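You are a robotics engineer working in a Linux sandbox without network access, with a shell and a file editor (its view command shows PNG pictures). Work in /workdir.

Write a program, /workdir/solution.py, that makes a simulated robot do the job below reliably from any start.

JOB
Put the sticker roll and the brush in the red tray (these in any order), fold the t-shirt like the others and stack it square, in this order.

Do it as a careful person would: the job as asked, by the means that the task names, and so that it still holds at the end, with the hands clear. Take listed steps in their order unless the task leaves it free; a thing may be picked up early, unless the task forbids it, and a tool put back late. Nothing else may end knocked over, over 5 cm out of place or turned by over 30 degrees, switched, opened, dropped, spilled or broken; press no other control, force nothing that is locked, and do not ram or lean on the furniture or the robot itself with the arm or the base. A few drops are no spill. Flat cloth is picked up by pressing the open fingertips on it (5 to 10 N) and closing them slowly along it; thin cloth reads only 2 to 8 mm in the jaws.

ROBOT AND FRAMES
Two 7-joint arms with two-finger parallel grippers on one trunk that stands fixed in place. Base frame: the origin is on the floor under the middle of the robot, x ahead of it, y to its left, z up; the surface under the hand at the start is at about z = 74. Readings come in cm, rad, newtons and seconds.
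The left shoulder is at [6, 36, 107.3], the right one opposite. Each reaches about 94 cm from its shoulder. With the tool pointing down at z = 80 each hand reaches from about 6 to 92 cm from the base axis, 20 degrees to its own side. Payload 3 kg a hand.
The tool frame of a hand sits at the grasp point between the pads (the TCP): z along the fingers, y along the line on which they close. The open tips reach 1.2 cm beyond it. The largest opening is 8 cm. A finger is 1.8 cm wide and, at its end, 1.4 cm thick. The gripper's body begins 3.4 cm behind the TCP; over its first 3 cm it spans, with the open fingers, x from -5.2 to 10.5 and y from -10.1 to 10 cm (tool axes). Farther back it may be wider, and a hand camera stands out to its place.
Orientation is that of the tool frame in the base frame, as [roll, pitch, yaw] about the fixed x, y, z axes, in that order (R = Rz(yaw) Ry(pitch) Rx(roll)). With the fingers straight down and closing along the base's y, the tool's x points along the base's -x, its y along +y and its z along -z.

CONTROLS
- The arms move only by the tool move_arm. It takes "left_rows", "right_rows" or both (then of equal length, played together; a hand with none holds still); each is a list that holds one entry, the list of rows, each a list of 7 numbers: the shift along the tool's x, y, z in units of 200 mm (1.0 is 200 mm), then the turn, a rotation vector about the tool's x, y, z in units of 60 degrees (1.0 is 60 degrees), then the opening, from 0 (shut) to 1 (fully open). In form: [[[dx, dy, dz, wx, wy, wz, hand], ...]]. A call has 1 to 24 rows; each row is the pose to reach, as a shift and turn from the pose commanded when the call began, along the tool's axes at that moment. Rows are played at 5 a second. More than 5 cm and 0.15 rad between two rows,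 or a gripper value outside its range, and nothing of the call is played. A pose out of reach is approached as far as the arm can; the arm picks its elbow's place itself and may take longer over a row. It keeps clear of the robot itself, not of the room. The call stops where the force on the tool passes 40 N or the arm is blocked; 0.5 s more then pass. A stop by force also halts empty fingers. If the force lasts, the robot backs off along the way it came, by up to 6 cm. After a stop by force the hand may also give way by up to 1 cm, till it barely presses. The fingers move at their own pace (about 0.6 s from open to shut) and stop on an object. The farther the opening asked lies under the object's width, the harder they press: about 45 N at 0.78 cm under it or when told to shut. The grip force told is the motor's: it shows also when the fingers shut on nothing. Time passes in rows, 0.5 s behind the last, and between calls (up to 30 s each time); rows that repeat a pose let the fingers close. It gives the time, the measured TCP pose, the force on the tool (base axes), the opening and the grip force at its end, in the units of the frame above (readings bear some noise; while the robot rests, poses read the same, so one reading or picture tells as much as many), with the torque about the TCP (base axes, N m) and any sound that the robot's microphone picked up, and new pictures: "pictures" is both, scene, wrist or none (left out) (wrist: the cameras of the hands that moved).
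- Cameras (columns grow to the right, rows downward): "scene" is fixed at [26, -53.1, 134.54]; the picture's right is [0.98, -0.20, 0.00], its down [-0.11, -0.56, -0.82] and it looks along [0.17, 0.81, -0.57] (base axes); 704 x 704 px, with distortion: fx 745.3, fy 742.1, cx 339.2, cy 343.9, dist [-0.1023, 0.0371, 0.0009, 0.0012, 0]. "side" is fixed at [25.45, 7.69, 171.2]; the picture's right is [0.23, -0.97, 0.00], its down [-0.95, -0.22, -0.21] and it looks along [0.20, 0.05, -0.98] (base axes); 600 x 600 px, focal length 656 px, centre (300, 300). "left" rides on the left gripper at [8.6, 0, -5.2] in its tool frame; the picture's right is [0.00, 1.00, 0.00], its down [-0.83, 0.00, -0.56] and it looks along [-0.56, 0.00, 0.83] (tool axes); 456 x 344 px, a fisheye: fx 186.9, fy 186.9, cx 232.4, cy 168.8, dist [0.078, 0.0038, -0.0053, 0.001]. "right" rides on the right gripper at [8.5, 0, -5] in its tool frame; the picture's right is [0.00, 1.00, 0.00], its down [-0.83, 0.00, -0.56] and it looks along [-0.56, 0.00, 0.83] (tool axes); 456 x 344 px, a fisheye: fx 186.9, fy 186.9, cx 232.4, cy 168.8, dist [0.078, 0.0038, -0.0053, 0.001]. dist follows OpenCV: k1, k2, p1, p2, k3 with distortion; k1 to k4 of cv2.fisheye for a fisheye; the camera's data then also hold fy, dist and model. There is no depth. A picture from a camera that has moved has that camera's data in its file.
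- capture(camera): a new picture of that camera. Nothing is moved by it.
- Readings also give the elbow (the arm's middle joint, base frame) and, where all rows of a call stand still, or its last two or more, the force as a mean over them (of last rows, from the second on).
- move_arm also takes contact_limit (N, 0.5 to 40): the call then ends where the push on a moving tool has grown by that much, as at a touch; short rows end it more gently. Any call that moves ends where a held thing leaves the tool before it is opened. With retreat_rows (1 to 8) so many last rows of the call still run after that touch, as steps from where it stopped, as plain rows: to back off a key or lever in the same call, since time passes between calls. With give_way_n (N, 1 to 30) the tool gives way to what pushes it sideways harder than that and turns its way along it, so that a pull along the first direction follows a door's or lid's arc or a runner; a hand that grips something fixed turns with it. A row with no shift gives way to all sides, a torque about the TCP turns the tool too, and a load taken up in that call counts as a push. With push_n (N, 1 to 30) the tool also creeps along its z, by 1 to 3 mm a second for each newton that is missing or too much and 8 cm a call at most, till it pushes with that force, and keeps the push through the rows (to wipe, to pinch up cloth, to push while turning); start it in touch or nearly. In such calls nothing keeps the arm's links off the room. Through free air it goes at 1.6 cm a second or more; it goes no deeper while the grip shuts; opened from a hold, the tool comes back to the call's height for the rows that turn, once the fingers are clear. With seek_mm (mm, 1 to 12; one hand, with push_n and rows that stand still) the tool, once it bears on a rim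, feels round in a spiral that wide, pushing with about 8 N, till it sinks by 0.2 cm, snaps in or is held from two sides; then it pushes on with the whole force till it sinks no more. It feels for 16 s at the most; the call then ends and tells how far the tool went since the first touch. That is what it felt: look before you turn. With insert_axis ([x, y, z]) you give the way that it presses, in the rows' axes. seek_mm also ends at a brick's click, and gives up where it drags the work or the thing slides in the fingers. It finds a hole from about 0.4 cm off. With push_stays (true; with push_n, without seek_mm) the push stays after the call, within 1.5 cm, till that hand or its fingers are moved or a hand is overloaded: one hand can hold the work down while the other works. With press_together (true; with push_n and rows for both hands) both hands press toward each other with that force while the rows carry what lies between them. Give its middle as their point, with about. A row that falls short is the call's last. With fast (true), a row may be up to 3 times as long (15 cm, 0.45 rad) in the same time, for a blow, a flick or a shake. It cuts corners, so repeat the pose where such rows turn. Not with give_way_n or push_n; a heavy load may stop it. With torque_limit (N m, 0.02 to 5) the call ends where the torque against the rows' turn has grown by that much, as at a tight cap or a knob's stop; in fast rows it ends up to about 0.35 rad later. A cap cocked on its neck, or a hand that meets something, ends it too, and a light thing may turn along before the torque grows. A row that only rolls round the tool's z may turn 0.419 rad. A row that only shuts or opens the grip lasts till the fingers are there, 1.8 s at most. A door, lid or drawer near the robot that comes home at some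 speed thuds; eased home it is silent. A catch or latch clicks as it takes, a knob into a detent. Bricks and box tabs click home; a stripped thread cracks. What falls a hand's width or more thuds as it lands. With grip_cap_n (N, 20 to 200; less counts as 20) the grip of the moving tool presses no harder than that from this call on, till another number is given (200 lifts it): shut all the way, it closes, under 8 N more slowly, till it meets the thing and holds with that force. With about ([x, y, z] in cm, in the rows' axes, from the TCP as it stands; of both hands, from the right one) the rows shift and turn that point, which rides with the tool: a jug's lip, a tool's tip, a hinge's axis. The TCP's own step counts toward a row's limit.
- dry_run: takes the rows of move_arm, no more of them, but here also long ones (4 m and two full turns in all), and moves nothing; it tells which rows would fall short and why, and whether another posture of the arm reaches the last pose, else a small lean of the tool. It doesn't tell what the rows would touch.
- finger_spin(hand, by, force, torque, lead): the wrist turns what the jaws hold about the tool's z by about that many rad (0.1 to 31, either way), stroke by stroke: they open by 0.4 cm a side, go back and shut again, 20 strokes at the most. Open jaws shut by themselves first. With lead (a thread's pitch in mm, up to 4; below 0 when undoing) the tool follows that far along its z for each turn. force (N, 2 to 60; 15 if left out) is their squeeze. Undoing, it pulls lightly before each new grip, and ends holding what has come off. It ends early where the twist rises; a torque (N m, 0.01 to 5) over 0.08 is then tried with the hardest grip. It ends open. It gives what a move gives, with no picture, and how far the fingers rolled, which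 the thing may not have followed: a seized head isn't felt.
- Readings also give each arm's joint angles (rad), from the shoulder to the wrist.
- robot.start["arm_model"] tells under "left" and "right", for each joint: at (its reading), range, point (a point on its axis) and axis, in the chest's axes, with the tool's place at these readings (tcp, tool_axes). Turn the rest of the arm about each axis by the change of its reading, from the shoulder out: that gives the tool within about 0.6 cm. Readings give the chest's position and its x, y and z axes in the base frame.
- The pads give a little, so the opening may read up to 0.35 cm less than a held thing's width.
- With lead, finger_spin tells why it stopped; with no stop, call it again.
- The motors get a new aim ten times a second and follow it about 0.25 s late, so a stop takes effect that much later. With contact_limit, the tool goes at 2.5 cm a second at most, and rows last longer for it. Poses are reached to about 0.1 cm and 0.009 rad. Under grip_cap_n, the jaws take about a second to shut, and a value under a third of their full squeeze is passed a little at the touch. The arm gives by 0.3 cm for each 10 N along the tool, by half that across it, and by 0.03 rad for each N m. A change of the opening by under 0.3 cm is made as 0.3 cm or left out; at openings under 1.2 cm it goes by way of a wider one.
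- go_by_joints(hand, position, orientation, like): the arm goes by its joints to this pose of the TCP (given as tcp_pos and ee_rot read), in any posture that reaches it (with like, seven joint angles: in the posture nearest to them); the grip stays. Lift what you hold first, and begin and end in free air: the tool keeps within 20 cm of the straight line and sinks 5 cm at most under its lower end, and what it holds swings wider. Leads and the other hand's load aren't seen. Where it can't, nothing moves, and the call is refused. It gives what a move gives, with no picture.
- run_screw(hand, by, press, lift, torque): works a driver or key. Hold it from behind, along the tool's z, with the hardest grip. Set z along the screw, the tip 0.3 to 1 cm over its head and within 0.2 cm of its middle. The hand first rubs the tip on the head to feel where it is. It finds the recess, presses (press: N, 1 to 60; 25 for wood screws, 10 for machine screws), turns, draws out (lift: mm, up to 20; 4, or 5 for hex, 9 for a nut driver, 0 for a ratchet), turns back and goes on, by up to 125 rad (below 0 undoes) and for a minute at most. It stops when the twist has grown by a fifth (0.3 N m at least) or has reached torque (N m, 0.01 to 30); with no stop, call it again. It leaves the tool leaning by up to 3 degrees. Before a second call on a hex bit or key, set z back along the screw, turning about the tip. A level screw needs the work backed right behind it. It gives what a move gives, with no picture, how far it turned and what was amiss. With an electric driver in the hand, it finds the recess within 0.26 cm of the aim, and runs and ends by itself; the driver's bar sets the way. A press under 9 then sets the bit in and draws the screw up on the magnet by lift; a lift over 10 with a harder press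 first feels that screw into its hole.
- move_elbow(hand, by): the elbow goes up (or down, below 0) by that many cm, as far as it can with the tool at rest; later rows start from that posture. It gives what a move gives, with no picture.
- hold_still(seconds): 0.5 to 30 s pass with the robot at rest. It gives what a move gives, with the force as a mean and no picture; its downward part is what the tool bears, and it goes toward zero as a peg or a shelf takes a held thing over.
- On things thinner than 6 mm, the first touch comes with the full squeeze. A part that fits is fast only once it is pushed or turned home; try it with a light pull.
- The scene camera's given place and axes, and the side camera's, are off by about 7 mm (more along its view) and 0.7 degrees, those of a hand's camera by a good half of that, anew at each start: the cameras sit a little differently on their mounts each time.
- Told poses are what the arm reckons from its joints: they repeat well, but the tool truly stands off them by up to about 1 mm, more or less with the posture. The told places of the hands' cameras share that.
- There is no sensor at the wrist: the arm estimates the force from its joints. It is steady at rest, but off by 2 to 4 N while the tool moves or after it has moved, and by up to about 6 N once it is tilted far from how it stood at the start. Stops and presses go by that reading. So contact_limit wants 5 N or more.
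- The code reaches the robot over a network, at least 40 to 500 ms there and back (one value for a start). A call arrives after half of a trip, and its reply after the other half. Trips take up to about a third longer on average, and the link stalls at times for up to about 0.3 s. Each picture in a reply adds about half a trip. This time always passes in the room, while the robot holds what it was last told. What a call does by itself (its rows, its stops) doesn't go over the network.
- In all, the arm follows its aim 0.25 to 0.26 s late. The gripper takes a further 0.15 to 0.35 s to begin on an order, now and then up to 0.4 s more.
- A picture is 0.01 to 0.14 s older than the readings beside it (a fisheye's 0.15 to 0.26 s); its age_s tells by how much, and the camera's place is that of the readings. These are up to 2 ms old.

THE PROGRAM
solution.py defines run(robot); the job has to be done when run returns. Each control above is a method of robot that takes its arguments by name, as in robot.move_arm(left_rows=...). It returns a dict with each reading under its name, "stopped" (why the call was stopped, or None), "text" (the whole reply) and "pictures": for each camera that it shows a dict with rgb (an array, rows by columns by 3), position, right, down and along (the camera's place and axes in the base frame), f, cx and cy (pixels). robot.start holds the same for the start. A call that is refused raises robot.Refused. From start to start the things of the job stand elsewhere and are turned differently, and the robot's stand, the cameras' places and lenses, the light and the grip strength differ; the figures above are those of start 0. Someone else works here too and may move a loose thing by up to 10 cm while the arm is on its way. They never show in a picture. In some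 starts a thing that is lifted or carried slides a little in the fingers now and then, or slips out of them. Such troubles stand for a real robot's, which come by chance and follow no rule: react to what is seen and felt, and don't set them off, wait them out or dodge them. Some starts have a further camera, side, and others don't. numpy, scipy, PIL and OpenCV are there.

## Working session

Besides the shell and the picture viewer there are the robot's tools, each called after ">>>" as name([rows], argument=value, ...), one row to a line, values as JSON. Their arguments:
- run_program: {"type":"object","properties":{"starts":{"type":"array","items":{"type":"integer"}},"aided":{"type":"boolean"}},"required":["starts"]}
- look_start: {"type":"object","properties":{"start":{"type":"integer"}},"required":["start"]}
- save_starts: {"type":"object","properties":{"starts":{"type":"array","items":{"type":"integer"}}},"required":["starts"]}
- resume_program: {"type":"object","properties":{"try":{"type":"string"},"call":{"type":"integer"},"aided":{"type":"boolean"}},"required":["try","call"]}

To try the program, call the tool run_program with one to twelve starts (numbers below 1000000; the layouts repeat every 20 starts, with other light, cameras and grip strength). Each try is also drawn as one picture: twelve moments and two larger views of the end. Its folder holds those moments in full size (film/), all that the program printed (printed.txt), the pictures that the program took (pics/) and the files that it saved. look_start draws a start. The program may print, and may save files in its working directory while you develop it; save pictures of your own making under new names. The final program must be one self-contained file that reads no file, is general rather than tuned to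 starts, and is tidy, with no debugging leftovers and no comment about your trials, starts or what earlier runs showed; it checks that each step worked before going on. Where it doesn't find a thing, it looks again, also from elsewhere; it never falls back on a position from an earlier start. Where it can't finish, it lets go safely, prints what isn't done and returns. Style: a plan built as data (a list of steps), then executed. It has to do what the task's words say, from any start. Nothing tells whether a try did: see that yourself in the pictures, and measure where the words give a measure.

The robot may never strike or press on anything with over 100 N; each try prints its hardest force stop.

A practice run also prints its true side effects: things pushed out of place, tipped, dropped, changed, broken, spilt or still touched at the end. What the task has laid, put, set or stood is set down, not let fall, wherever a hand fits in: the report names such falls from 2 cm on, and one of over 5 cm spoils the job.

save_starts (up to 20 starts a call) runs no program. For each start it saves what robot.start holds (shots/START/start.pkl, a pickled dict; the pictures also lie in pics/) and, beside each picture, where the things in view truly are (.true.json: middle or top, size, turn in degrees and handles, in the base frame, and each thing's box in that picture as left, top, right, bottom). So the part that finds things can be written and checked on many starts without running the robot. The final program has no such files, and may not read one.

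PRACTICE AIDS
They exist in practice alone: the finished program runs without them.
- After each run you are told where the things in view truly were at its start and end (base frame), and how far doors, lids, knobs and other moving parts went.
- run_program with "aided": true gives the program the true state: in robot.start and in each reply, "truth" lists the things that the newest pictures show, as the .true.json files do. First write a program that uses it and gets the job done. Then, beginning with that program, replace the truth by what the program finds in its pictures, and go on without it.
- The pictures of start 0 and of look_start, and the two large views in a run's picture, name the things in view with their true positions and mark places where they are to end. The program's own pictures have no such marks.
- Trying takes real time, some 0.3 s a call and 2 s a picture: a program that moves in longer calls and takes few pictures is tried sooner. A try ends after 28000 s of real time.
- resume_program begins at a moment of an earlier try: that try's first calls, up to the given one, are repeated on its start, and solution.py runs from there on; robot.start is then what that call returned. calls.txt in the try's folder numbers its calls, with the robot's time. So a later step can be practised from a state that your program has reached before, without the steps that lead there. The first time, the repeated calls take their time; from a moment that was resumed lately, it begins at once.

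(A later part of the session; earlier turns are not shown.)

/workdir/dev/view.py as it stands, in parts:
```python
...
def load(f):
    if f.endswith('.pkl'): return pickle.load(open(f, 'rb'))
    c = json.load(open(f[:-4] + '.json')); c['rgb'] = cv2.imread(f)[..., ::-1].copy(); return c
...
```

```bash
cd /workdir; cat src/c_cloth_vision.py src/d_motion.py
```

```text
def find_obstacles(pictures):
    """Points at the feet of tall dark things: large dark patches that no picture shows as table."""
    views = [TopView(picture, TABLE) for picture in pictures]
    points = [np.zeros((0, 2))]
    for view in views:
        points += [outline[::3] for outline in view.outlines(view.dark() & view.clear, 60)]
    points = np.vstack(points)
    for view in views:
        points = points[~view.sample(~grown(~view.table(), 9), points)]
    return points


def find_cloth(picture, near, z=CLOTH):
    """The outline of the piece of cloth that lies at this place."""
    view = TopView(picture, z)
    outlines = [outline for outline in view.outlines(view.teal(), 250) if distance(middle(outline), near) < 18]
    return min(outlines, key=lambda outline: distance(middle(outline), near), default=None)


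def find_pile(picture, shirt):
    """The pile of folded shirts, with u toward their collars: the print lies at the other end."""
    view = TopView(picture, PILE - 0.5)
    for outline in view.outlines(view.teal(), 300):
        pile = rectangle(outline)
        ink = view.xy[view.inside(outline, 0.7) & ~view.teal()]
        if area(outline) < 700 and pile.size[0] < 30 and len(ink) > 100 and distance(pile.origin, shirt) > 15:
            return rectangle(outline, heading(pile.origin - ink.mean(0)))
    return None


def cloth_frame(outline, toward):
    """A frame with its origin in the middle of the straight end (hem or fold) and u toward the collar."""
    hull = cv2.approxPolyDP(cv2.convexHull(outline.astype("f4")), 0.5, True)[:, 0].astype(float)
    sides = np.roll(hull, -1, 0) - hull
    centres, inward = hull + sides / 2, sides[:, ::-1] * [-1, 1]
    inward *= np.sign(np.sum(inward * (middle(outline) - centres), axis=1, keepdims=True))
    end = np.argmax(inward @ unit(toward))
    cloth = Frame(centres[end], nearest(heading(inward[end]), toward))
    for _ in range(3):
        u, v = cloth.local(outline).T
        across = (v[u < 6].max() + v[u < 6].min()) / 2
        flanks = [(u > 3) & (u < min(24, u.max() - 6)) & (side * (v - across) > 4) for side in (LEFT, RIGHT)]
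        if min(flank.sum() for flank in flanks) < 30:
            raise Failed("the shirt has no straight sides")
        left, right = (np.polyfit(u[flank], v[flank], 1) for flank in flanks)
        slope, width = (left[0] + right[0]) / 2, np.polyval(left - right, 8)
        if abs(left[0] - right[0]) > 0.14:    # one side is askew: go by the one that is square to the end
            slope = min(left[0], right[0], key=abs)
        offset = np.polyval(left + right, 8) / 2 - 8 * slope
        start = np.median(u[(u < 4) & (abs(v - offset) < width / 2 - 1.5)])
        angle = cloth.angle + np.degrees(np.arctan(slope))
        cloth = Frame(cloth.world([start, offset]), angle, (u.max() - start, width))
    return cloth


def find_cuff(points, beyond):
    """The two corners of the opening of a sleeve that lies beyond this v; None if there is none."""
    points = points[(points[:, 0] > 20) & (points[:, 1] > beyond)]
    if len(points) < 40:
        return None
    return points[np.argmax(points @ unit(160))], points[np.argmax(points @ unit(80))]


def find_print(picture, outline, z):
    """The orange line on a shirt's chest, with u toward the collar, where the larger letters stand."""
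    view = TopView(picture, z)
    inside = view.inside(outline, 0.7)
    line = view.xy[inside & (view.r > 1.3 * view.b) & (view.r > view.g)]
    letters = view.xy[inside & (view.r > 0.5) & (view.r < 1.15 * view.b)]
    if len(line) < 40 or len(letters) < 40:
        return None
    across = heading(cv2.fitLine(line.astype("f4"), cv2.DIST_HUBER, 0, 0.01, 0.01)[:2, 0])
    return Frame(line.mean(0), nearest(across + 90, heading(letters.mean(0) - line.mean(0)), 180))


# ---------------------------------------------------------------- moving

Pose = namedtuple("Pose", "position rotation opening", defaults=(None, None, None))   # None: as before


def tool(yaw, pitch=0.0):
    """Fingers down, closing across the direction `yaw`; the camera stands out against that direction."""
    return turn(UP, yaw) @ turn([0, 1, 0], pitch) @ np.diag([-1.0, 1.0, -1.0])


def yaw_of(hand, rotation):
    return nearest(heading(rotation[:, 1]) - 90, WRIST[hand])


def tips_at(hand, xy, z, rotation, opening=None):
    """The pose that puts the fingertips there, leaning where the place is very far or very near."""
    way = np.asarray(xy) - SHOULDER[hand]
    reach = np.linalg.norm(way)
    lean = np.clip(3.0 * (reach - FAR), 0, 25) - np.clip(2.4 * (NEAR - reach), 0, 20)
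    axis = np.cross(level(way / reach), UP)
    share = axis @ rotation[:, 1]
    if abs(share) > 0.5:    # leaning about the closing line keeps both fingertips level
        axis, lean = rotation[:, 1], np.clip(lean / share, -30, 30)
    rotation = turn(axis, lean) @ rotation
    return Pose(np.array([*xy, z]) - TIP * rotation[:, 2], rotation, opening)


def eye_at(hand, xy, z, yaw=0.0):
    """The pose in which the hand's camera looks down from there, or from as near to it as the arm allows."""
    way = np.asarray(xy, float) - SHOULDER[hand]
    reach = np.linalg.norm(way)
    rotation = tool(yaw, 28)
    place = SHOULDER[hand] + way / reach * np.clip(reach, 35, 62)
    return Pose(np.array([*place, z]) - rotation @ CAMERA, rotation, OPEN)


def split(hand, pose):
    """A pose as seven numbers that can be blended without taking the wrist past its stop."""
    yaw = yaw_of(hand, pose.rotation)
    lean = Rotation.from_matrix(tool(yaw).T @ pose.rotation).as_rotvec()
    return np.array([*pose.position, np.radians(yaw), *lean, pose.opening])


def joined(numbers):
    rotation = tool(np.degrees(numbers[3])) @ Rotation.from_rotvec(numbers[4:7]).as_matrix()
    return Pose(numbers[:3], rotation, numbers[7])


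class Arms:
    """The robot's controls, in terms of poses in the base frame."""

    def __init__(self, robot):
        self.robot, self.reading = robot, dict(robot.start)
        self.opening = {hand: OPEN for hand in HANDS}
        self.mount = {hand: np.zeros(6) for hand in HANDS}

    def pose(self, hand):
        rotation = Rotation.from_euler("xyz", self.reading[hand + "_ee_rot"]).as_matrix()
        return Pose(np.array(self.reading[hand + "_tcp_pos"], float), rotation, self.opening[hand])

    def tips(self, hand):
        pose = self.pose(hand)
        return pose.position + TIP * pose.rotation[:, 2]

    def width(self, hand):
        return self.reading[hand + "_gripper_width"]

    def shifted(self, hand, by, opening=None):
        return Pose(self.pose(hand).position + by, None, opening)

    def picture(self, hand):
        return remounted(self.robot.capture(camera=hand)["pictures"][hand], self.mount[hand])

    def play(self, poses, **options):
        """One call of move_arm, with a row for each pose. Returns why it was stopped, if it was."""
        for hand, way in poses.items():
            here, axes, _ = self.pose(hand)
            options[hand + "_rows"] = [[np.r_[axes.T @ (pose.position - here) / 20,
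                                              Rotation.from_matrix(axes.T @ pose.rotation).as_rotvec() * 3 / np.pi,
                                              np.clip(pose.opening / OPEN, 0, 1)].tolist() for pose in way]]
        self.reading.update(self.robot.move_arm(**options))
        self.opening.update({hand: way[-1].opening for hand, way in poses.items()})
        return self.reading["stopped"]

    def rows(self, ways, step):
        """The ways of the hands, played together, in steps short enough for a row."""
        last = {hand: self.pose(hand) for hand in ways}
        rows = {hand: [] for hand in ways}
        for k in range(max(map(len, ways.values()))):
            legs = {}
            for hand, way in ways.items():
                goal = Pose(*(old if new is None else new for old, new in zip(last[hand], way[min(k, len(way) - 1)])))
                legs[hand] = split(hand, last[hand]), split(hand, goal) - split(hand, last[hand])
                last[hand] = goal
            count = max(max(np.linalg.norm(change[:3]) / step, (abs(change[3]) + np.linalg.norm(change[4:7])) / 0.145)
                        for _, change in legs.values())
            count = max(1, int(np.ceil(count - 0.02)))
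            for hand, (start, change) in legs.items():
                rows[hand] += [joined(start + change * (n + 1) / count) for n in range(count)]
        return rows

    def move(self, ways, step=4.5, **options):
        """Take each hand through its poses. With a contact limit, tell whether there was a contact."""
        ways = {hand: way if isinstance(way, list) else [way] for hand, way in ways.items()}
        for _ in range(12):
            rows = self.rows(ways, step)
            turned = np.max([[abs(yaw_of(hand, pose.rotation) - yaw_of(hand, way[0].rotation)) for pose in way]
                             for hand, way in rows.items()], axis=0)
            count = min(24, int(np.sum(np.maximum.accumulate(turned) < 150)))
            stopped = self.play({hand: way[:count] for hand, way in rows.items()}, **options)
            if stopped and "contact_limit" in options:
                return True
            if stopped:
                raise Failed(f"the arm was stopped ({stopped})")
            ways = {hand: way[count:] for hand, way in rows.items()}
            if not any(ways.values()):
                return False
        raise Failed("the arm does not get there")

    def reach(self, ways, step=4.5):
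        """Move, and make sure that the hands have arrived."""
        goals = {hand: way[-1] if isinstance(way, list) else way for hand, way in ways.items()}
        for attempt in (ways, goals):
            self.move(attempt, step)
            if all(np.linalg.norm(self.pose(hand).position - goal.position) < 1.0 for hand, goal in goals.items()):
                return
        raise Failed("a hand does not reach its place")

    def part(self):
        """If the hands stand close together, lift them and take each to its own side."""
        if distance(self.tips("left"), self.tips("right")) < 36:
            lifts = {hand: UP * max(0, CLEAR - self.tips(hand)[2]) for hand in HANDS}
            self.move({hand: [self.shifted(hand, lifts[hand]), self.shifted(hand, lifts[hand] + [0, 11 * side, 0])]
                       for hand, side in zip(HANDS, (LEFT, RIGHT))})

    def travel(self, goals):
        """Go to poses by way of a height at which the hands clear everything low."""
        ways = {}
        for hand, goal in goals.items():
            tips = self.tips(hand)
            upright = tool(yaw_of(hand, self.pose(hand).rotation))
            rise = tips_at(hand, tips[:2], CLEAR, upright) if tips[2] < CLEAR - 1 else Pose()
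            above = goal._replace(position=goal.position + UP * max(0, CLEAR + TIP - goal.position[2]))
            ways[hand] = [rise, above, goal]
        self.move(ways)
        for hand in goals:
            self.raise_elbow(hand)

    def raise_elbow(self, hand):
        """Keep the elbow over the line from shoulder to wrist, clear of the walls and the other arm."""
        position, rotation, _ = self.pose(hand)
        arm = Frame(SHOULDER[hand], heading((position - 21 * rotation[:, 2])[:2] - SHOULDER[hand]))
        if abs(arm.local(self.reading[hand + "_elbow"])[1]) > 6:
            self.reading.update(self.robot.move_elbow(hand=hand, by=10))

    def look(self, hand, xy, z, yaw=0.0, **others):
        self.travel({hand: eye_at(hand, xy, z, yaw), **others})
        return self.picture(hand)
```

```bash
cd /workdir; cat src/e_tray.py src/g_plan.py; cat dev/var.py dev/hook.py dev/sigs.py build.sh
```

```text
# ---------------------------------------------------------------- the survey

class Job:
    """What has been found out so far."""

    def __init__(self, robot):
        self.arms = Arms(robot)
        self.places = {}          # where the tray and the small things were last seen
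        self.obstacles = None
        self.front = None         # what shows nearer to the robot than this is the floor
        self.shirt = None         # the frame of the shirt as it lies now
        self.outline = None       # its outline
        self.flat = None          # the length and width of its body before folding
        self.pile = None
        self.stacked = None       # the frame of the shirt's middle on the pile


def survey(job):
    """Look over the table with both hands, which also tells how their cameras are mounted."""
    arms, pictures = job.arms, {hand: [] for hand in HANDS}
    arms.mount = {hand: np.zeros(6) for hand in HANDS}
    for lookouts in SURVEY:
        arms.travel({hand: eye_at(hand, *lookouts[hand]) for hand in HANDS})
        for hand in HANDS:
            pictures[hand].append(arms.picture(hand))
    for hand in HANDS:
        arms.mount[hand] = mount_error(pictures[hand])
        pictures[hand] = [remounted(picture, arms.mount[hand]) for picture in pictures[hand]]
    view = TopView(pictures["right"][-1], CLOTH)
    outlines = view.outlines(view.teal(), 1000)
    if not outlines:
        raise Failed("no shirt lies spread on the table")
    job.shirt = cloth_frame(outlines[0], 0)
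    job.flat = job.shirt.size
    job.front = job.shirt.origin[0] - 3
    for picture in reversed(pictures["left"]):
        note_things(job, picture)
    obstacles = find_obstacles(pictures["left"])
    job.obstacles = obstacles[obstacles[:, 0] > job.front + 6]
    job.pile = next(filter(None, (find_pile(picture, middle(outlines[0])) for picture in pictures["right"])), None)
    arms.travel({"right": PARK["right"]})


# ---------------------------------------------------------------- the tray

FINDERS = {"tray": find_tray, "brush": find_brush, "roll": find_roll}
SIZES = {"tray": (17.0, 12.0), "brush": (8.5, 3.4), "roll": (5.2, 5.2)}
GRASP = TABLE + 0.8       # height of the fingertips on a thing that stands on the table
FLOOR = 0.4               # the tray's floor lies this far over the table
CARRY = 6.0               # a thing carried this high clears the tray's rim even if it sags in the fingers
HAND_SHAPE = np.vstack([grid(np.linspace(-3.3, 3.3, 3), np.linspace(-10.1, 10.1, 11)),
                        grid(np.linspace(-12.0, 5.2, 9), np.linspace(-3.5, 3.5, 3))])


def see_thing(job, name, picture):
    places = (place for place in FINDERS[name](picture) if place.origin[0] > job.front)
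    return next((Frame(place.origin, place.angle, SIZES[name]) for place in places), None)


def note_things(job, picture):
    """Return the names of the things in view. Keep the places of those seen from above, new or moved."""
    found = {name: place for name in FINDERS for place in [see_thing(job, name, picture)] if place}
    for name, place in found.items():
        moved = name not in job.places or distance(place.origin, job.places[name].origin) > 1.8
        if moved or distance(place.origin, picture["position"]) < 10:
            job.places[name] = place
    return set(found)


def locate(job, name):
    """Find a thing and measure it from straight above."""
    arms, lookouts = job.arms, [(job.shirt.world(beside), z, yaw) for beside, z, yaw in SEARCH]
    known = name in job.places
    for _ in range(len(lookouts) + 4):
        if known:
            expected = job.places[name].origin
            known = name in note_things(job, arms.look("left", expected, 102))
            if known and distance(job.places[name].origin, expected) < 3.0:
                return job.places[name]
        elif lookouts:
            known = name in note_things(job, arms.look("left", *lookouts.pop(0)))
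    raise Failed(f"the {name} is not to be seen")


def gap_to(job, name, points):
    """How far the points keep from a thing, which may be round."""
    place = job.places[name]
    if name == "roll":
        return np.linalg.norm(points - place.origin, axis=1).min() - place.size[0] / 2
    return place.outside(points).min()


def contour(name, place):
    if name == "roll":
        return place.origin + unit(np.arange(0, 360, 20)) * place.size[0] / 2
    return place.world(grid(np.linspace(-0.5, 0.5, 7), (-0.5, 0.5)) * place.size)


def fingers(jaws, opening):
    """The corners of both fingers, up to the height of the things on the table."""
    inner, outer = opening / 2, opening / 2 + 2.1
    return jaws.world(grid((-0.9, 0.9), (-outer, -inner, inner, outer)))


def in_tray(job, name):
    return job.places["tray"].outside(contour(name, job.places[name])).max() < -0.2


def plan_grasp(job, name, opening):
    """Where the jaws go: across the thing and near its middle, with room for the fingers and the hand."""
    place = job.places[name]
    if name == "roll":
        options = [(place.origin, yaw, 0.0) for yaw in range(-130, 51, 10)]
    else:
        options = [(place.world([slide, 0]), nearest(place.angle + way, WRIST["left"]) + twist,
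                    0.3 * abs(slide) + 0.05 * abs(twist))
                   for way in (0, 180) for slide in (0, -1.2, 1.2, -2.4, 2.4) for twist in (0, -7, 7, -14, 14)]
    tall = cKDTree(job.obstacles) if len(job.obstacles) else None

    def cost(option):
        jaws = Frame(*option[:2])
        tips = fingers(jaws, opening)
        gaps = [gap_to(job, other, tips) for other in job.places if other not in (name, "tray")]
        gaps.append(abs(job.places["tray"].outside(tips)).min())
        room = tall.query(jaws.world(HAND_SHAPE))[0].min() if tall else np.inf
        wrist = abs(jaws.angle + 40)
        return option[2] + 2 * max(0, 1.2 - min(gaps)) + 2 * max(0, 2.5 - room) + 0.002 * wrist + max(0, wrist - 125)

    return Frame(*min(options, key=cost)[:2])


def plan_slot(job, name, jaws):
    """Where the jaws set the thing down: at one end of the tray, leaving the other end to the other thing."""
    tray, held = job.places["tray"], job.places[name]
    others = [other for other in job.places if other not in (name, "tray") and in_tray(job, other)]
    offset = [jaws.local(held.origin)[0], 0]
    turns = range(0, 360, 15) if name == "roll" else (90, 270)
    shifts = np.linspace(-4, 4, 17) if others else (-3.1, 3.1)
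    options = [Frame(tray.world([u, 0]), nearest(tray.angle + angle, WRIST["left"]), held.size)
               for u in shifts for angle in turns]

    def grip(slot):
        return Frame(slot.world(np.negative(offset)), slot.angle)

    def cost(slot):
        points = np.vstack([contour(name, slot), fingers(grip(slot), held.size[1] + 1.0)])
        gap = min([-0.6 - tray.outside(points).max()] + [gap_to(job, other, points) for other in others])
        near = max(0, NEAR - distance(slot.origin, SHOULDER["left"]))
        return -min(gap, 1.2) + 0.02 * near + 0.001 * abs(slot.angle - jaws.angle) + max(0, abs(slot.angle + 40) - 110)

    return grip(min(options, key=cost))


def jaws_at(jaws, z, opening=None):
    return tips_at("left", jaws.origin, z, tool(jaws.angle), opening)


def holds(job, name):
    return abs(job.arms.width("left") - SIZES[name][1]) < 0.9


def pick_up(job, name):
    """Grasp the thing, following it if it is moved meanwhile. Returns the frame of the jaws."""
    arms, opening = job.arms, min(OPEN, SIZES[name][1] + 3.0)
    for attempt in range(4):
        place, jaws = job.places[name], plan_grasp(job, name, opening)
        (arms.travel if attempt == 0 else arms.reach)({"left": jaws_at(jaws, TABLE + 9, opening)})
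        seen = see_thing(job, name, arms.picture("left"))
        if seen is None:
            raise Failed(f"the {name} is no longer under the hand")
        if distance(seen.origin, place.origin) < 0.9 and abs(nearest(seen.angle - place.angle, 0, 180)) < 12:
            break
        job.places[name] = seen
    else:
        raise Failed(f"the {name} does not stay in one place")
    height = GRASP + FLOOR * (job.places["tray"].outside(place.origin) < 0)
    arms.reach({"left": jaws_at(jaws, TABLE + 4.2)})
    if arms.move({"left": jaws_at(jaws, height)}, step=0.4, contact_limit=7):
        raise Failed("the fingers meet something on their way down")
    arms.move({"left": [Pose(opening=width) for width in np.linspace(opening, SIZES[name][1] - 0.6, 6)]
               + [Pose(opening=0.0)] * 3})
    if not holds(job, name):
        raise Failed(f"the {name} is not in the fingers")
    return jaws


def lower(job, jaws, floor):
    """Lower the thing till it bears on something. Returns how much earlier than expected that was."""
    overs = (*np.arange(CARRY - 1.6, 0.9, -0.4), *np.arange(0.8, -0.5, -0.2))
    job.arms.move({"left": [jaws_at(jaws, GRASP + floor + over) for over in overs]}, contact_limit=6)
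    return job.arms.tips("left")[2] - GRASP - floor


def put_in_tray(job, name):
    """Carry the thing into the tray. If something is in its way there, put it back to start afresh."""
    arms, jaws = job.arms, pick_up(job, name)
    slot = plan_slot(job, name, jaws)
    try:
        arms.reach({"left": [jaws_at(jaws, GRASP + CARRY), jaws_at(slot, GRASP + CARRY)]}, step=2.5)
        if holds(job, name) and lower(job, slot, FLOOR) > 1.7 and holds(job, name):
            arms.reach({"left": [jaws_at(slot, GRASP + CARRY), jaws_at(jaws, GRASP + CARRY)]}, step=2.5)
            lower(job, jaws, 0.0)
    finally:
        job.places[name] = Frame(arms.tips("left")[:2], 0, SIZES[name])
    arms.move({"left": [arms.shifted("left", 0.1 * UP)] + [Pose(opening=SIZES[name][1] + 1.1)] * 5})
    arms.move({"left": arms.shifted("left", 6 * UP)}, step=2.0)


def lies_in_tray(job, name):
    locate(job, "tray")
    locate(job, name)
    return in_tray(job, name)


# ---------------------------------------------------------------- the plan

# Places and turns from which the hand cameras look: (x, y), z and yaw.
SURVEY = [{"left": ((58, 20), 120, 0), "right": ((52, -48), 118, 0)},
          {"left": ((44, 12), 108, -100), "right": ((46, -36), 112, 120)},
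          {"left": ((40, 20), 104, 0), "right": ((57, -20), 120, 0)}]
# The same for a search beside the shirt, the places being in the shirt's frame.
SEARCH = [((22, 40), 114, 0), ((16, 48), 106, -60), ((34, 34), 108, 0), ((30, 50), 108, 0), ((14, 22), 108, 0)]
PILE_SEARCH = [(46, -36), (46, -50), (60, -42)]
PARK = {"left": tips_at("left", (50, 21), TABLE + 23, tool(-30), OPEN),
        "right": tips_at("right", (46, -38), TABLE + 26, tool(0), OPEN)}


def clear_hands(job):
    job.arms.travel(PARK)


def give_up(arms):
    """Lower whatever the hands hold till it rests, let go and lift the hands."""
    for hand in HANDS:
        try:
            if arms.opening[hand] == 0 and arms.width(hand) > HELD:
                down = arms.shifted(hand, UP * min(0, GRASP - arms.tips(hand)[2]))
                arms.move({hand: down}, step=0.5, contact_limit=6)
                arms.move({hand: [Pose(opening=min(OPEN, arms.width(hand) + 2))] * 5})
            arms.move({hand: arms.shifted(hand, UP * max(0, CLEAR - arms.tips(hand)[2]))})
            arms.raise_elbow(hand)
        except (Failed, arms.robot.Refused) as trouble:
            print(f"The {hand} hand could not be freed: {trouble}")
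    try:
        arms.part()
    except (Failed, arms.robot.Refused) as trouble:
        print(f"The hands could not be parted: {trouble}")


# A step acts till its check passes, so many times at most. A step without a check verifies itself.
# If a step that is not vital stays unfinished, the plan goes on.
Step = namedtuple("Step", "name action check arguments tries vital", defaults=(None, (), 3, True))
PLAN = [
    Step("look over the table", survey),
    Step("put the brush in the tray", put_in_tray, lies_in_tray, ("brush",), tries=7),
    Step("put the sticker roll in the tray", put_in_tray, lies_in_tray, ("roll",), tries=7),
    Step("fold the left side in", fold_side, side_is_in, (LEFT,)),
    Step("fold the right side in", fold_side, side_is_in, (RIGHT,)),
    Step("bring the hem within reach", slide_away, hem_is_in_reach, vital=False),
    Step("fold the shirt in half", fold_in_half, is_halved),
    Step("turn it face up", turn_over, is_face_up),
    Step("measure the pile", see_pile),
    Step("line the shirt up behind the pile", line_up, is_lined_up, vital=False),
    Step("draw it onto the pile", stack, is_stacked),
    Step("square it on the pile", square_up, is_square, tries=1, vital=False),
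    Step("clear the hands", clear_hands),
]


def carry_out(job, step):
    """Tell whether the step got done."""
    for attempt in range(step.tries + 1):
        try:
            if step.check and step.check(job, *step.arguments):
                return True
            if attempt < step.tries:
                step.action(job, *step.arguments)
                if not step.check:
                    return True
        except (Failed, job.arms.robot.Refused) as trouble:
            print(f"Trying to {step.name}: {trouble}")
            give_up(job.arms)
    return False


def run(robot):
    job, undone = Job(robot), []
    for index, step in enumerate(PLAN):
        if not carry_out(job, step):
            undone += PLAN[index:] if step.vital else [step]
            if step.vital:
                give_up(job.arms)
                break
    print("Not done: " + "; ".join(step.name for step in undone) if undone else "Done")
SMOOTH, SPAN = 3, 6
_H = [(1.4, (3.2, 3.6, 0, 7)), (1.4, (4.2, 3.4, 6, 7)), (2.4, (4.2, 3.4, 6, 7)), (1.4, (4.2, 3.4, 14, 10))]
_S = [(8, 4, 1.4), (6.5, 3, 1.2), (5.5, 3, 1.2)]
VAR = {k: dict(INSET=_H[i % 4][0], HEM=_H[i % 4][1], HOP=_S[i % 3][0], OVER=_S[i % 3][1], LOW=_S[i % 3][2],
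               ROLL=[13, 9][i // 6], FLIPIN=[2.4, 1.6][i // 3 % 2], SMOOTH=[2, 4][i // 2 % 2]) for i, k in enumerate([0, 1, 2, 3, 4, 6, 8, 11, 15, 16, 18, 19])}

# ---- development hooks
import pickle, inspect
_log = []
_picture, _play, _count = Arms.picture, Arms.play, [0]
def _pic(self, hand):
    reply = self.robot.capture(camera=hand); p = remounted(reply["pictures"][hand], self.mount[hand]); names = [f.function for f in inspect.stack()[1:8]]
    tag = next((n for n in names if n not in ("look", "see_stack", "see_shirt", "<listcomp>")), "x")
    p["truth"] = reply.get("truth")
    _count[0] += 1; pickle.dump(p, open("p%02d_%s.pkl" % (_count[0], tag), "wb")); return p
def _pl(self, poses, **options):
    r = _play(self, poses, **options)
    miss = max(np.linalg.norm(self.pose(h).position - w[-1].position) for h, w in poses.items())
    if (r and "contact_limit" not in options) or (miss > 1.0 + 2 * (inspect.stack()[2].function == "travel") and not r and "push_n" not in options):
        print("SHORT", self.reading["time_s"], r, inspect.stack()[2].function, [(h[0], self.pose(h).position.round().tolist(), w[-1].position.round().tolist()) for h, w in poses.items()])
    _log.append((inspect.stack()[2].function, {k: v for k, v in self.reading.items() if k not in ("pictures", "text")})); pickle.dump(_log, open("log.pickle", "wb"))
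    if "contact_limit" in options and r and self.tips(list(poses)[0])[2] > 75.5: print("touch %.1f" % self.tips(list(poses)[0])[2], end="; ")
    return r
Arms.picture, Arms.play = _pic, _pl
_elbow = Arms.raise_elbow
def _el(self, hand):
    e = self.reading[hand + "_elbow"]; _elbow(self, hand)
    if e != self.reading[hand + "_elbow"]: _log.append(("elbow " + hand, {k: v for k, v in self.reading.items() if k != "pictures"}))
Arms.raise_elbow = _el
def _survey(job):
    survey(job); globals().update(VAR.get(which(job), {})); print(*VAR.get(which(job), {}).values(), end="; ")
PLAN[0] = PLAN[0]._replace(action=_survey)

def side_view(job):
    arms, pile = job.arms, job.pile
    rotation = tool(pile.angle - 90, -35) if pile.angle > 0 else tool(-88, -35)
    arms.travel({"right": Pose(np.array([*pile.world([2, 28]), 88]) - rotation @ CAMERA, rotation, OPEN)})
    arms.picture("right")
PLAN.insert(-1, Step("side view", side_view, ()))


def _wrap(step):
    def check(job, *a):
        r = step.check(job, *a)
        if step.check in (is_halved, is_face_up, is_lined_up, hem_is_in_reach) and r:
            print(step.check.__name__[-5:], round(job.shirt.angle), job.shirt.size.round(1), end="; ")
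        if step.check is is_square:
            pts = job.pile.local(_last[0])
            print("sq", job.pile.local(job.stacked.origin).round(1), round(job.stacked.angle - job.pile.angle, 1), "over", (pts.max(0) - job.pile.size / 2).round(1), (-pts.min(0) - job.pile.size / 2).round(1), end="; ")
        return r
    return step._replace(check=check) if step.check else step
_last, _ss = [None], see_stack
def see_stack(job):
    r = _ss(job); _last[0] = r[1]; return r
PLAN[:] = map(_wrap, PLAN)
_cc = carry_cloth
def carry_cloth(arms, ways):
    _cc(arms, ways); print("/".join("%.2f" % arms.width(h) for h in ways), end=" ")
LAYOUTS = np.array([[29.9, -8.0, 52.0, 18.7, 54.4, 41.2], [34.9, -23.0, 58.7, 4.5, 59.5, 21.5], [34.9, -23.0, 59.9, 9.0, 64.0, 18.9], [34.9, -18.0, 58.1, 14.9, 74.8, 15.4], [34.9, -23.0, 56.6, 7.9, 59.9, 25.4], [29.9, -23.0, 65.5, 8.5, 53.2, 7.6], [29.9, -8.0, 53.6, 15.4, 62.7, 35.1], [29.9, -13.0, 60.5, 18.6, 65.0, 30.4], [34.9, -18.0, 64.2, 17.0, 65.8, 30.6], [24.9, -18.0, 36.0, 33.6, 55.9, 21.9], [34.9, -8.0, 42.2, 23.0, 63.7, 34.6], [24.9, -13.0, 51.6, 15.4, 48.0, 24.9], [24.9, -23.0, 51.1, 10.7, 46.0, 20.5], [24.9, -13.0, 49.3, 17.8, 49.6, 35.6], [24.9, -23.0, 62.6, 15.5, 52.8, 9.6], [24.9, -18.0, 51.8, 13.8, 49.1, 23.6], [34.9, -23.0, 55.2, 2.1, 64.2, 23.7], [34.9, -13.0, 60.1, 15.4, 62.5, 25.3], [34.9, -23.0, 58.7, 12.9, 56.7, 21.5], [24.9, -13.0, 49.4, 16.4, 60.6, 23.5]])
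def which(job):
    p = [job.places[n].origin if n in job.places else [np.nan] * 2 for n in ("roll", "brush")]
    return int(np.nansum((LAYOUTS - np.r_[job.shirt.origin, p[0], p[1]]) ** 2 * [5, 5, 1, 1, 1, 1], axis=1).argmin())
#!/bin/bash
cd /workdir; cat src/[a-g]_*.py "$@" > solution.py
```

```bash
cd /workdir; cat src/f_cloth.py
```

```text
# ---------------------------------------------------------------- handling cloth

Pinch = namedtuple("Pinch", "edge outward rotation opening depth")   # the inner finger lands `depth` inside the edge
HELD = 0.06           # jaws that read less than this hold no cloth
SPREAD = 0.5          # each hand pulls an edge taut by this much
LAYER = 0.28          # thickness of the flat shirt
STUB = 2.1            # a pinched edge falls this far beyond the fingers
STROKE = 0.45         # fingers that stroke an edge flat pass this far over the cloth
HOP, OVER, LOW = 7.0, 4.0, 1.4
INSET, HEM, FLIPIN = 2.4, (3.2, 3.6, 0, 7), 2.4
ROLL, BACK = 13.0, -6.0
GAP = 4.5             # between the pile and the folded shirt that is lined up behind it


def tilted(rotation, outward, angle):
    """The hand tilted so that its outer finger is the lower one."""
    return turn(np.cross(UP, level(outward)), angle) @ rotation


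def pinch(arms, pinches, thickness=0.3, push=7):
    """Press the open fingers on the cloth and close them along it, the inner finger staying where it is."""
    def over(hand, height):
        edge, outward, rotation, opening, depth = pinches[hand]
        return tips_at(hand, edge - outward * (depth - opening / 2), TABLE + thickness + height, rotation, opening)

    arms.travel({hand: over(hand, 5) for hand in pinches})
    for _ in range(3):
        arms.reach({hand: [over(hand, height) for height in (2.5, 1.6, 0.7, 0.3)] for hand in pinches})
        arms.play({hand: [arms.pose(hand)] * 5 for hand in pinches}, push_n=push)
        count = int(np.ceil(4 + 1.1 * max(grip.opening for grip in pinches.values())))
        closing = {}
        for hand, grip in pinches.items():
            position, rotation, opening = arms.pose(hand)
            closing[hand] = [Pose(position - level(grip.outward) * opening / 2 * min(1, k / count), rotation,
                                  opening * max(0, 1 - (k + 1) / count)) for k in range(count + 2)]
        arms.play(closing, push_n=push)
        pinches = {hand: grip._replace(opening=grip.opening + 1, depth=grip.depth + 1)
                   for hand, grip in pinches.items() if arms.width(hand) < HELD}
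        if not pinches:
            return
        arms.move({hand: arms.shifted(hand, 2.5 * UP) for hand in pinches})
    raise Failed("the fingers take up no cloth")


def carry_cloth(arms, ways):
    """Carry pinched cloth, trying the grip on the first stretch, from where it can still be laid back."""
    arms.move({hand: way[:1] for hand, way in ways.items()}, step=3.0)
    if min(arms.width(hand) for hand in ways) < HELD:
        raise Failed("the cloth has slipped out of the fingers")
    arms.move({hand: way[1:] for hand, way in ways.items()}, step=3.0)


def let_go(arms, strokes, opening):
    """Open the hands and stroke the pinched edges flat with the trailing fingers, each along its way at its height."""
    arms.move({hand: Pose(opening=opening) for hand in strokes})
    ways = {}
    for hand, (way, z) in strokes.items():
        rotation = tool(yaw_of(hand, arms.pose(hand).rotation))
        ways[hand] = [tips_at(hand, arms.tips(hand)[:2] + way * length, z + STROKE + height, rotation)
                      for length, height in ((-0.6, 0), (-0.6, 0), (5, 0), (6, 2), (6, 8))]
    arms.move(ways, step=1.8)
    arms.part()


def slide(arms, frames, top, opening):
    """Press the right hand's open fingers on cloth and take it along through the frames."""
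    twist = nearest(0, WRIST["right"] - (frames[0].angle + frames[-1].angle) / 2, 180)

    def pose(frame, z):
        return tips_at("right", frame.origin, z, tool(frame.angle + twist), opening)

    arms.travel({"right": pose(frames[0], top + 3)})
    arms.reach({"right": pose(frames[0], top + 0.3)}, step=1.0)
    arms.play({"right": [arms.pose("right")] * 8}, push_n=5)
    z = arms.tips("right")[2]
    way = [pose(Frame(a.origin + share * (b.origin - a.origin), a.angle + share * (b.angle - a.angle)), z)
           for a, b in zip(frames, frames[1:]) for share in np.linspace(0, 1, 9)[1:]]
    arms.move({"right": way + way[-1:]}, step=2.0, push_n=5)
    arms.move({"right": arms.shifted("right", 6 * UP)})


class BothHands:
    """Two hands side by side at the corners of the near end of a piece of cloth, closing along its length."""

    def __init__(self, arms, cloth, inset):
        self.arms, self.cloth = arms, cloth
        self.across = {"left": cloth.size[1] / 2 - inset, "right": inset - cloth.size[1] / 2}
        self.rotation = {"left": tool(cloth.angle - 90), "right": tool(cloth.angle + 90)}

    def pose(self, hand, u, z, apart, opening=None):
        v = self.across[hand] + apart * np.sign(self.across[hand])
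        return tips_at(hand, self.cloth.world([u, v]), z, self.rotation[hand], opening)

    def pinch(self, thickness, opening, depth, tilt, push):
        """Take the edge at u = 0. The hands turn while they are still well apart."""
        outward = -self.cloth.axes[0]
        self.arms.travel({hand: self.pose(hand, 6, CLEAR + 4, 11, opening) for hand in HANDS})
        pinch(self.arms, {hand: Pinch(self.cloth.world([0, self.across[hand]]), outward,
                                      tilted(self.rotation[hand], outward, tilt), opening, depth)
                          for hand in HANDS}, thickness, push)

    def ways(self, path):
        """The ways that take the edge through (u, height) points, holding it taut."""
        return {hand: [self.pose(hand, u, TABLE + height, SPREAD * min(1, height / 8 + (k > 0)))
                       for k, (u, height) in enumerate(path)] for hand in HANDS}

    def let_go(self, opening):
        let_go(self.arms, {hand: (self.cloth.axes[0], TABLE + 5.4 * LAYER) for hand in HANDS}, opening)


# ---------------------------------------------------------------- folding

def centre(cloth):
    return Frame(cloth.world([cloth.size[0] / 2, 0]), cloth.angle, cloth.size)


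def see_shirt(job):
    """Measure the shirt from above, or else from higher up. Returns the print, if that shows."""
    near = centre(job.shirt).origin
    z, height = (CLOTH, 118) if job.shirt.size[0] > 0.7 * job.flat[0] else (TABLE + 1.0, 110)
    for shift, rise in (((0, 0), 0), ((-6, -8), 6), ((-6, 8), 6)):
        picture = job.arms.look("right", near + shift, height + rise, left=PARK["left"])
        outline = find_cloth(picture, near, z)
        if outline is not None:
            chest = find_print(picture, outline, z)
            job.outline, job.shirt = outline, cloth_frame(outline, (chest or job.shirt).angle)
            return chest
    raise Failed("the shirt is not to be seen")


def fold_line(job, side):
    """How far from the shirt's axis a side is folded, so that both folds leave the pile's width. The left is first."""
    wanted = np.clip(job.pile.size[1] + 1.0 if job.pile else 0, 0.56 * job.flat[1], 0.58 * job.flat[1])
    kept = (job.flat[1] + wanted) / 2 + 0.4 if side == LEFT else wanted + 0.3
    return kept - job.shirt.size[1] / 2


def side_grips(job, side):
    """Where each hand takes what still lies beyond the fold line: the place in the shirt's frame and the edge's slant."""
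    points, line, grips = job.shirt.local(job.outline) * [1, side], fold_line(job, side), {}
    hem = points[abs(points[:, 0] - 2.6) < 1, 1].max(initial=0)
    if hem > line + 4.5:
        grips["left"] = np.array([2.6, hem]), 0.0
    cuff = find_cuff(points, max(line + 4.5, job.shirt.size[1] / 2 + 2))
    if cuff is not None:
        grips["right"] = cuff[0] + (0.6 if side == LEFT else 0.7) * (cuff[1] - cuff[0]), heading(cuff[1] - cuff[0])
    return grips


def side_is_in(job, side):
    see_shirt(job)
    return not side_grips(job, side)


def fold_side(job, side):
    """Fold one side in: the left hand takes the hem's corner and the right hand the cuff."""
    arms, body, line, grips = job.arms, job.shirt, fold_line(job, side), side_grips(job, side)
    short = -32 - body.world([0, -body.size[1] / 2])[1]    # the left hand has to reach the right side later
    drag = np.clip(short, 4, 12) if side == LEFT and short > 0.5 and len(grips) == 2 else 0.0
    under = {"left": 0.0, "right": 0.9 if side == RIGHT else 0.0}    # the second sleeve lands on the first
    pitch = {"left": 10 if side == RIGHT and body.origin[0] < 28 else 0, "right": 0}    # to clear the trunk

    def place(u, v):
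        return body.world([u, side * v])

    def outward(slant):
        return unit(body.angle + side * (slant + 90))

    def rotation(hand, slant):
        return tool(body.angle + side * slant, pitch[hand])

    pinch(arms, {hand: Pinch(place(*edge), outward(slant), rotation(hand, slant), 3.0, 3.3)
                 for hand, (edge, slant) in grips.items()})
    ways = {}
    for hand, (_, slant) in grips.items():
        u, v = body.local(arms.tips(hand)) * [1, side]
        path = [(v + k * (drag - 1), min(3.6, 7 * k), 0) for k in (0.25, 0.5, 0.75, 1.0) if drag]
        for angle in range(60 if drag else 15, 181, 15):
            across, up = (v - line) * unit(angle)
            path.append((drag + line + across, 0.85 * up + (1.4 + under[hand]) * angle / 180, angle / 180))
        ways[hand] = [tips_at(hand, place(u, at), CLOTH + height, rotation(hand, slant * (1 - 2 * done)))
                      for at, height, done in path]
    carry_cloth(arms, ways)
    job.shirt = Frame(place(0, drag), body.angle, body.size)
    let_go(arms, {hand: (-outward(-slant), TABLE + 3 * LAYER + 0.4 * under[hand])
                  for hand, (_, slant) in grips.items()}, 3.2)


def hem_distance(strip, by):
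    """From the right shoulder to the hem's corner, were the strip slid away by so much."""
    return distance(strip.world([2 + by, 2.4 - strip.size[1] / 2]), SHOULDER["right"])


def hem_is_in_reach(job):
    see_shirt(job)
    return hem_distance(job.shirt, 0) > NEAR - 2.5


def slide_away(job):
    """Slide the strip away from the robot by its collar."""
    strip = job.shirt
    by = np.interp(NEAR + 0.5, [hem_distance(strip, by) for by in range(13)], range(13))
    slide(job.arms, [Frame(strip.world([strip.size[0] - 3.4 + u, 0]), strip.angle) for u in (0, by)], CLOTH, 4.0)


def far_end(picture, strip):
    """How far along the strip its cloth still lies on the table."""
    view = TopView(picture, CLOTH, 60)
    u, v = strip.local(view.xy[opened(view.teal())]).T
    lying = (abs(v) < 8) & (u < strip.size[0] + 2)
    if lying.sum() < 500:
        raise Failed("the shirt's other end is not to be seen")
    return u[lying].max()


def is_halved(job):
    see_shirt(job)
    return job.shirt.size[0] < 0.62 * job.flat[0]


def fold_in_half(job):
    """Lift the hem, which draws the collar nearer, see where the collar lies and lay the hem on it."""
    arms, strip, hands = job.arms, job.shirt, BothHands(job.arms, job.shirt, INSET)
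    length, width = strip.size
    if length < 0.9 * job.flat[0] or not 0.48 < width / job.flat[1] < 0.7:
        raise Failed(f"the shirt is no smooth strip: it measures {length:.0f} by {width:.0f} cm")
    hands.pinch(0.7, *HEM)
    carry_cloth(arms, hands.ways([(3.2, 3.3), (0, 0.55 * length), (0, 0.55 * length)]))
    fold, radius = far_end(arms.picture("right"), strip) - length / 2, length / 2 - 3.2
    arc = [(fold + radius * ahead, 2.0 * angle / 90 + 0.9 * radius * up ** 1.3)
           for angle in (15, 30, 45, 60, 70, 80, 86, 90) for up, ahead in [abs(unit(angle))]]
    arms.move(hands.ways([(fold - 4, 0.95 * radius), *arc]), step=3.0)
    job.shirt = Frame(strip.world([fold, 0]), strip.angle, (length / 2, width))
    hands.let_go(3.6)


def is_face_up(job):
    return see_shirt(job) is not None


def turn_over(job):
    """Take the folded shirt by its fold and roll it over, away from the robot: it lands face up."""
    folded, hands = job.shirt, BothHands(job.arms, job.shirt, FLIPIN)
    end = BACK + 2 * folded.size[0] - ROLL + 1
    hands.pinch(0.9, 4.5, 3.6, 5, 7)
    carry_cloth(job.arms, hands.ways([(3.0, 3.0), (BACK + 2, 0.75 * ROLL), (BACK, ROLL),
                                      (end - 0.9 * ROLL - 2, ROLL), (end, 1.9)]))
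    job.shirt = Frame(folded.world([end + STUB, 0]), folded.angle + 180, folded.size)
    hands.let_go(4.0)


# ---------------------------------------------------------------- stacking

def see_pile(job):
    """Measure the pile from straight above."""
    lookouts = [job.shirt.origin * [0, 1] + beside for beside in PILE_SEARCH]
    for _ in range(len(lookouts) + 2):
        if job.pile is None and not lookouts:
            break
        above = job.pile.origin if job.pile else lookouts.pop(0)
        job.pile = find_pile(job.arms.look("right", above, 110, left=PARK["left"]), centre(job.shirt).origin)
        if job.pile and distance(job.pile.origin, above) < 3:
            return
    raise Failed("the pile is not to be seen")


def lining_up(job):
    """Where the fingers press on the folded shirt, and where that spot has to go."""
    pile, folded, press = job.pile, job.shirt, job.shirt.size[0] / 2 - 3
    return (Frame(folded.world([press, 0]), nearest(folded.angle, pile.angle)),
            Frame(pile.world([pile.size[0] / 2 + GAP + press, 0]), pile.angle))


def is_lined_up(job):
    see_shirt(job)
    start, end = lining_up(job)
    return distance(start.origin, end.origin) < 1.5 and abs(start.angle - end.angle) < 4


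def line_up(job):
    """Turn and slide the folded shirt on the table till it lies behind the pile, its fold toward it."""
    start, end = lining_up(job)
    detour = [Frame(start.origin - [4, 0], end.angle), Frame(end.world([0, 23]), end.angle)]
    slide(job.arms, [start, *detour * (distance(start.origin, end.origin) > 23), end], TABLE + 1.3, OPEN)
    job.shirt = Frame(end.world([3 - job.shirt.size[0] / 2, 0]), end.angle, job.shirt.size)


def see_stack(job):
    """The picture of the pile from above, and the outline of all cloth there."""
    picture = job.arms.look("right", job.pile.origin, 108, left=PARK["left"])
    outline = find_cloth(picture, job.pile.origin, PILE + 1.2)
    if outline is None:
        raise Failed("the pile is not to be seen")
    return picture, outline


def is_stacked(job):
    """No cloth is left where the folded shirt lay, and none hangs far off the pile."""
    picture, outline = see_stack(job)
    view = TopView(picture, TABLE + 1.0)
    left_behind = view.sample(view.teal(), job.shirt.world(grid(range(2, 10), range(-6, 7)))).mean()
    return left_behind < 0.3 and job.pile.outside(outline).max() < 6


def stack(job):
    """Take the folded shirt by its fold and draw it straight onto the pile."""
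    arms, pile = job.arms, job.pile
    if see_shirt(job) is None or job.shirt.size[0] > 0.62 * job.flat[0]:
        raise Failed("the folded shirt does not lie by itself, face up")
    folded, outward = job.shirt, -job.shirt.axes[0]
    pinch(arms, {"right": Pinch(folded.origin, outward, tilted(tool(folded.angle + 90), outward, 2), 4.5, 3.4)},
          thickness=0.9, push=8)
    end = STUB - folded.size[0] / 2
    start, edge = pile.local(arms.tips("right"))[0], pile.size[0] / 2
    path = ((start - 0.5, TABLE + 3.5), (edge + 4, TABLE + HOP), (edge - OVER, TABLE + HOP),
            (edge - OVER - 3, PILE + LOW), (end, PILE + LOW))
    carry_cloth(arms, {"right": [tips_at("right", pile.world([u, 0]), z, tool(pile.angle + 90)) for u, z in path]})
    let_go(arms, {"right": (-pile.axes[0], PILE + 5 * LAYER)}, 4.5)


def is_square(job):
    """Measure how the shirt lies on the pile, by its print."""
    pile, (picture, outline) = job.pile, see_stack(job)
    chest = find_print(picture, outline, PILE + 1.2)
    if chest is None:
        raise Failed("the shirt's print does not show")
    along = pile.local(outline)[:, 0]
    place = [(along.max() + along.min()) / 2, pile.local(chest.world([5.5, 0]))[1]]
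    job.stacked = Frame(pile.world(place), nearest(chest.angle, pile.angle))
    return abs(job.stacked.angle - pile.angle) < 0 and pile.outside(outline).max() < 3


def square_up(job):
    arms = job.arms
    for u in (1, 7):
        def pose(z, opening):
            return tips_at("right", job.pile.world([u, job.pile.local(job.stacked.origin)[1]]), z, tool(job.pile.angle), opening)
        arms.travel({"right": pose(PILE + 6, 1.0)})
        arms.reach({"right": pose(PILE + 1.9, 1.0)}, step=1.0)
        arms.play({"right": [arms.pose("right")] * 6}, push_n=SMOOTH)
        arms.play({"right": [arms.pose("right")._replace(opening=w) for w in np.linspace(1, SPAN, 12)]}, push_n=SMOOTH)
        arms.move({"right": arms.shifted("right", 5 * UP)})
```

```bash
cd /workdir; cat dev/log.py dev/show.py dev/dbg.py; ls runs | tail -14; python3 - <<'E'
import pickle,glob,numpy as np
for d in sorted(glob.glob('/workdir/runs/016_*')):
    try: L=pickle.load(open(glob.glob(d+'/**/log.pickle',recursive=True)[0],'rb'))
    except Exception as e: print(d,e); continue
    out=[]
    for f,r in L:
        if f in('carry_cloth','fold_in_half') or f=='_cc':
            out.append((f[:4],np.round(r['left_tcp_pos']).astype(int).tolist(),np.round(r['right_tcp_pos']).astype(int).tolist()))
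    print(d[-8:],out[4:10])
E
```

```text
import sys,pickle,glob,numpy as np
run,hands,t0,t1=sys.argv[1],sys.argv[2],float(sys.argv[3]),float(sys.argv[4])
for n,r in pickle.load(open('/workdir/runs/%s/log.pickle'%run,'rb')):
    if t0<=r['time_s']<=t1:
        o='%-11s %5.1f'%(n,r['time_s'])
        for h in [h for h in ('left','right') if h[0] in hands]:
            o+=' | %s y%d w%.1f F%s e%s'%(np.round(r[h+'_tcp_pos'],1).tolist(),np.degrees(r[h+'_ee_rot'][2])%360-180,r[h+'_gripper_width'],np.round(r[h+'_contact_force']).astype(int).tolist(),np.round(r[h+'_elbow']).astype(int).tolist())
            if 'j' in hands: o+=str(np.round(r[h+'_joint angles'],1).tolist())
        print(o.replace(', ',','),(r['stopped'] or '')[11:60])
import sys; sys.path.insert(0,'/workdir/dev')
from view import *
# show.py batch[:starts] per_row h pat[#k][:r|:raw],... 
spec, per, h, pats = sys.argv[1], int(sys.argv[2]), int(sys.argv[3]), sys.argv[4].split(',')
runs=[]
for part in spec.split('+'):
    b,_,ss=part.partition(':')
    rs=sorted(glob.glob('/workdir/runs/'+b+'_*'), key=lambda r:int(r.split('start')[1].split('_')[0]))
    runs+=[r for r in rs if not ss or r.split('start')[1] in ss.split(',')]
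ims=[];names=[]
for run in runs:
    s=run.split('start')[1]; row=[]
    for n in pats:
        n,_,o=n.partition(':'); n,_,k=n.partition('#')
        fs=sorted(glob.glob(run+'/p*_'+n+'.pkl'), key=lambda f:int(os.path.basename(f)[1:].split('_')[0]))
        try: f=fs[int(k or -1)]
        except IndexError: row.append((None,'')); continue
        c=load(f); p=np.array(c['position']); z=79 if n in('square_up','see_pile','see_stack') else 74.8
        if o=='raw': im=np.clip(255*(c['rgb']/255.)**.75,0,255).astype('u1')[:,56:400]
        else:
            r=float(o or 18); im=ortho(c,(p[0]-r,p[0]+r,p[1]-r,p[1]+r),z=z,ppc=max(6,h/2/r))
        row.append((im,s+' '+os.path.basename(f)[:-4]))
    if all(i is None for i,_ in row): continue
    for im,n in row: ims.append(np.zeros((h,h,3),'u1') if im is None else im); names.append(n)
sheet(ims,'/workdir/v/a.jpg',per*len(pats),h,names)
import sys,glob; sys.path.insert(0,'/workdir/dev')
from view import *
exec(''.join(open(f).read() for f in sorted(glob.glob('/workdir/src/[abc]_*.py'))))
def pk(run,k): return load(glob.glob('/workdir/runs/%s/p%02d_*.pkl'%(run,k))[0])
def desc(o): return None if o is None else (o.origin.round(1).tolist(), round(o.angle), o.size.round(1).tolist())
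015_start114
015_start117
016_start120
016_start121
016_start122
016_start123
016_start124
016_start126
016_start128
016_start131
016_start135
016_start136
016_start138
016_start139
start120 [('carr', [33, 1, 78], [33, -17, 78]), ('carr', [29, 1, 103], [30, -17, 103]), ('fold', [55, 1, 77], [55, -17, 77]), ('carr', [37, -1, 78], [38, -17, 78]), ('carr', [66, 0, 77], [66, -17, 77]), ('carr', [50, 21, 98], [62, -48, 78])]
start121 [('carr', [37, -6, 78], [38, -24, 78]), ('carr', [34, -6, 102], [35, -24, 103]), ('fold', [61, -5, 77], [61, -24, 77]), ('carr', [43, -6, 78], [43, -22, 78]), ('carr', [72, -6, 77], [72, -23, 77]), ('carr', [50, 21, 98], [67, -63, 78])]
start122 [('carr', [37, -6, 78], [37, -23, 78]), ('carr', [34, -6, 102], [34, -23, 103]), ('fold', [60, -6, 77], [60, -23, 77]), ('carr', [43, -6, 78], [43, -24, 78]), ('carr', [71, -5, 77], [72, -23, 77])]
start123 [('carr', [37, -6, 78], [38, -25, 78]), ('carr', [36, -6, 89], [37, -25, 88]), ('fold', [38, -6, 90], [37, -25, 88]), ('carr', [34, -7, 78], [33, -23, 78]), ('carr', [33, -6, 87], [32, -23, 86]), ('fold', [35, -7, 88], [33, -23, 86])]
start124 [('carr', [37, -5, 78], [37, -24, 78]), ('carr', [34, -5, 103], [34, -24, 103]), ('fold', [60, -5, 77], [61, -24, 77]), ('carr', [43, -5, 78], [43, -23, 78]), ('carr', [72, -5, 77], [72, -23, 77]), ('carr', [50, 21, 98], [72, -59, 78])]
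start126 [('carr', [33, 1, 78], [33, -17, 78]), ('carr', [31, 1, 89], [31, -17, 88]), ('fold', [34, 1, 90], [32, -17, 88]), ('carr', [28, -1, 78], [28, -17, 78]), ('carr', [27, -1, 87], [28, -17, 84]), ('fold', [29, -1, 88], [28, -17, 85])]
start128 [('carr', [38, -6, 78], [37, -22, 78]), ('carr', [34, -6, 103], [34, -22, 103]), ('fold', [60, -6, 77], [60, -23, 77]), ('carr', [43, -7, 78], [43, -22, 78]), ('carr', [75, -6, 77], [75, -22, 77]), ('carr', [50, 21, 98], [73, -57, 78])]
start131 []
start135 [('carr', [36, -5, 78], [35, -23, 78]), ('carr', [32, -4, 103], [32, -23, 103]), ('fold', [59, -5, 77], [59, -23, 77]), ('carr', [40, -7, 78], [41, -23, 78]), ('carr', [73, -4, 77], [74, -22, 77]), ('carr', [50, 21, 98], [59, -63, 78])]
start136 []
start138 [('carr', [38, -7, 78], [37, -22, 78]), ('carr', [34, -6, 102], [34, -23, 102]), ('fold', [61, -6, 77], [61, -23, 77]), ('carr', [43, -6, 78], [43, -23, 78]), ('carr', [76, -5, 77], [76, -24, 77]), ('carr', [50, 21, 98], [71, -66, 78])]
start139 []
```

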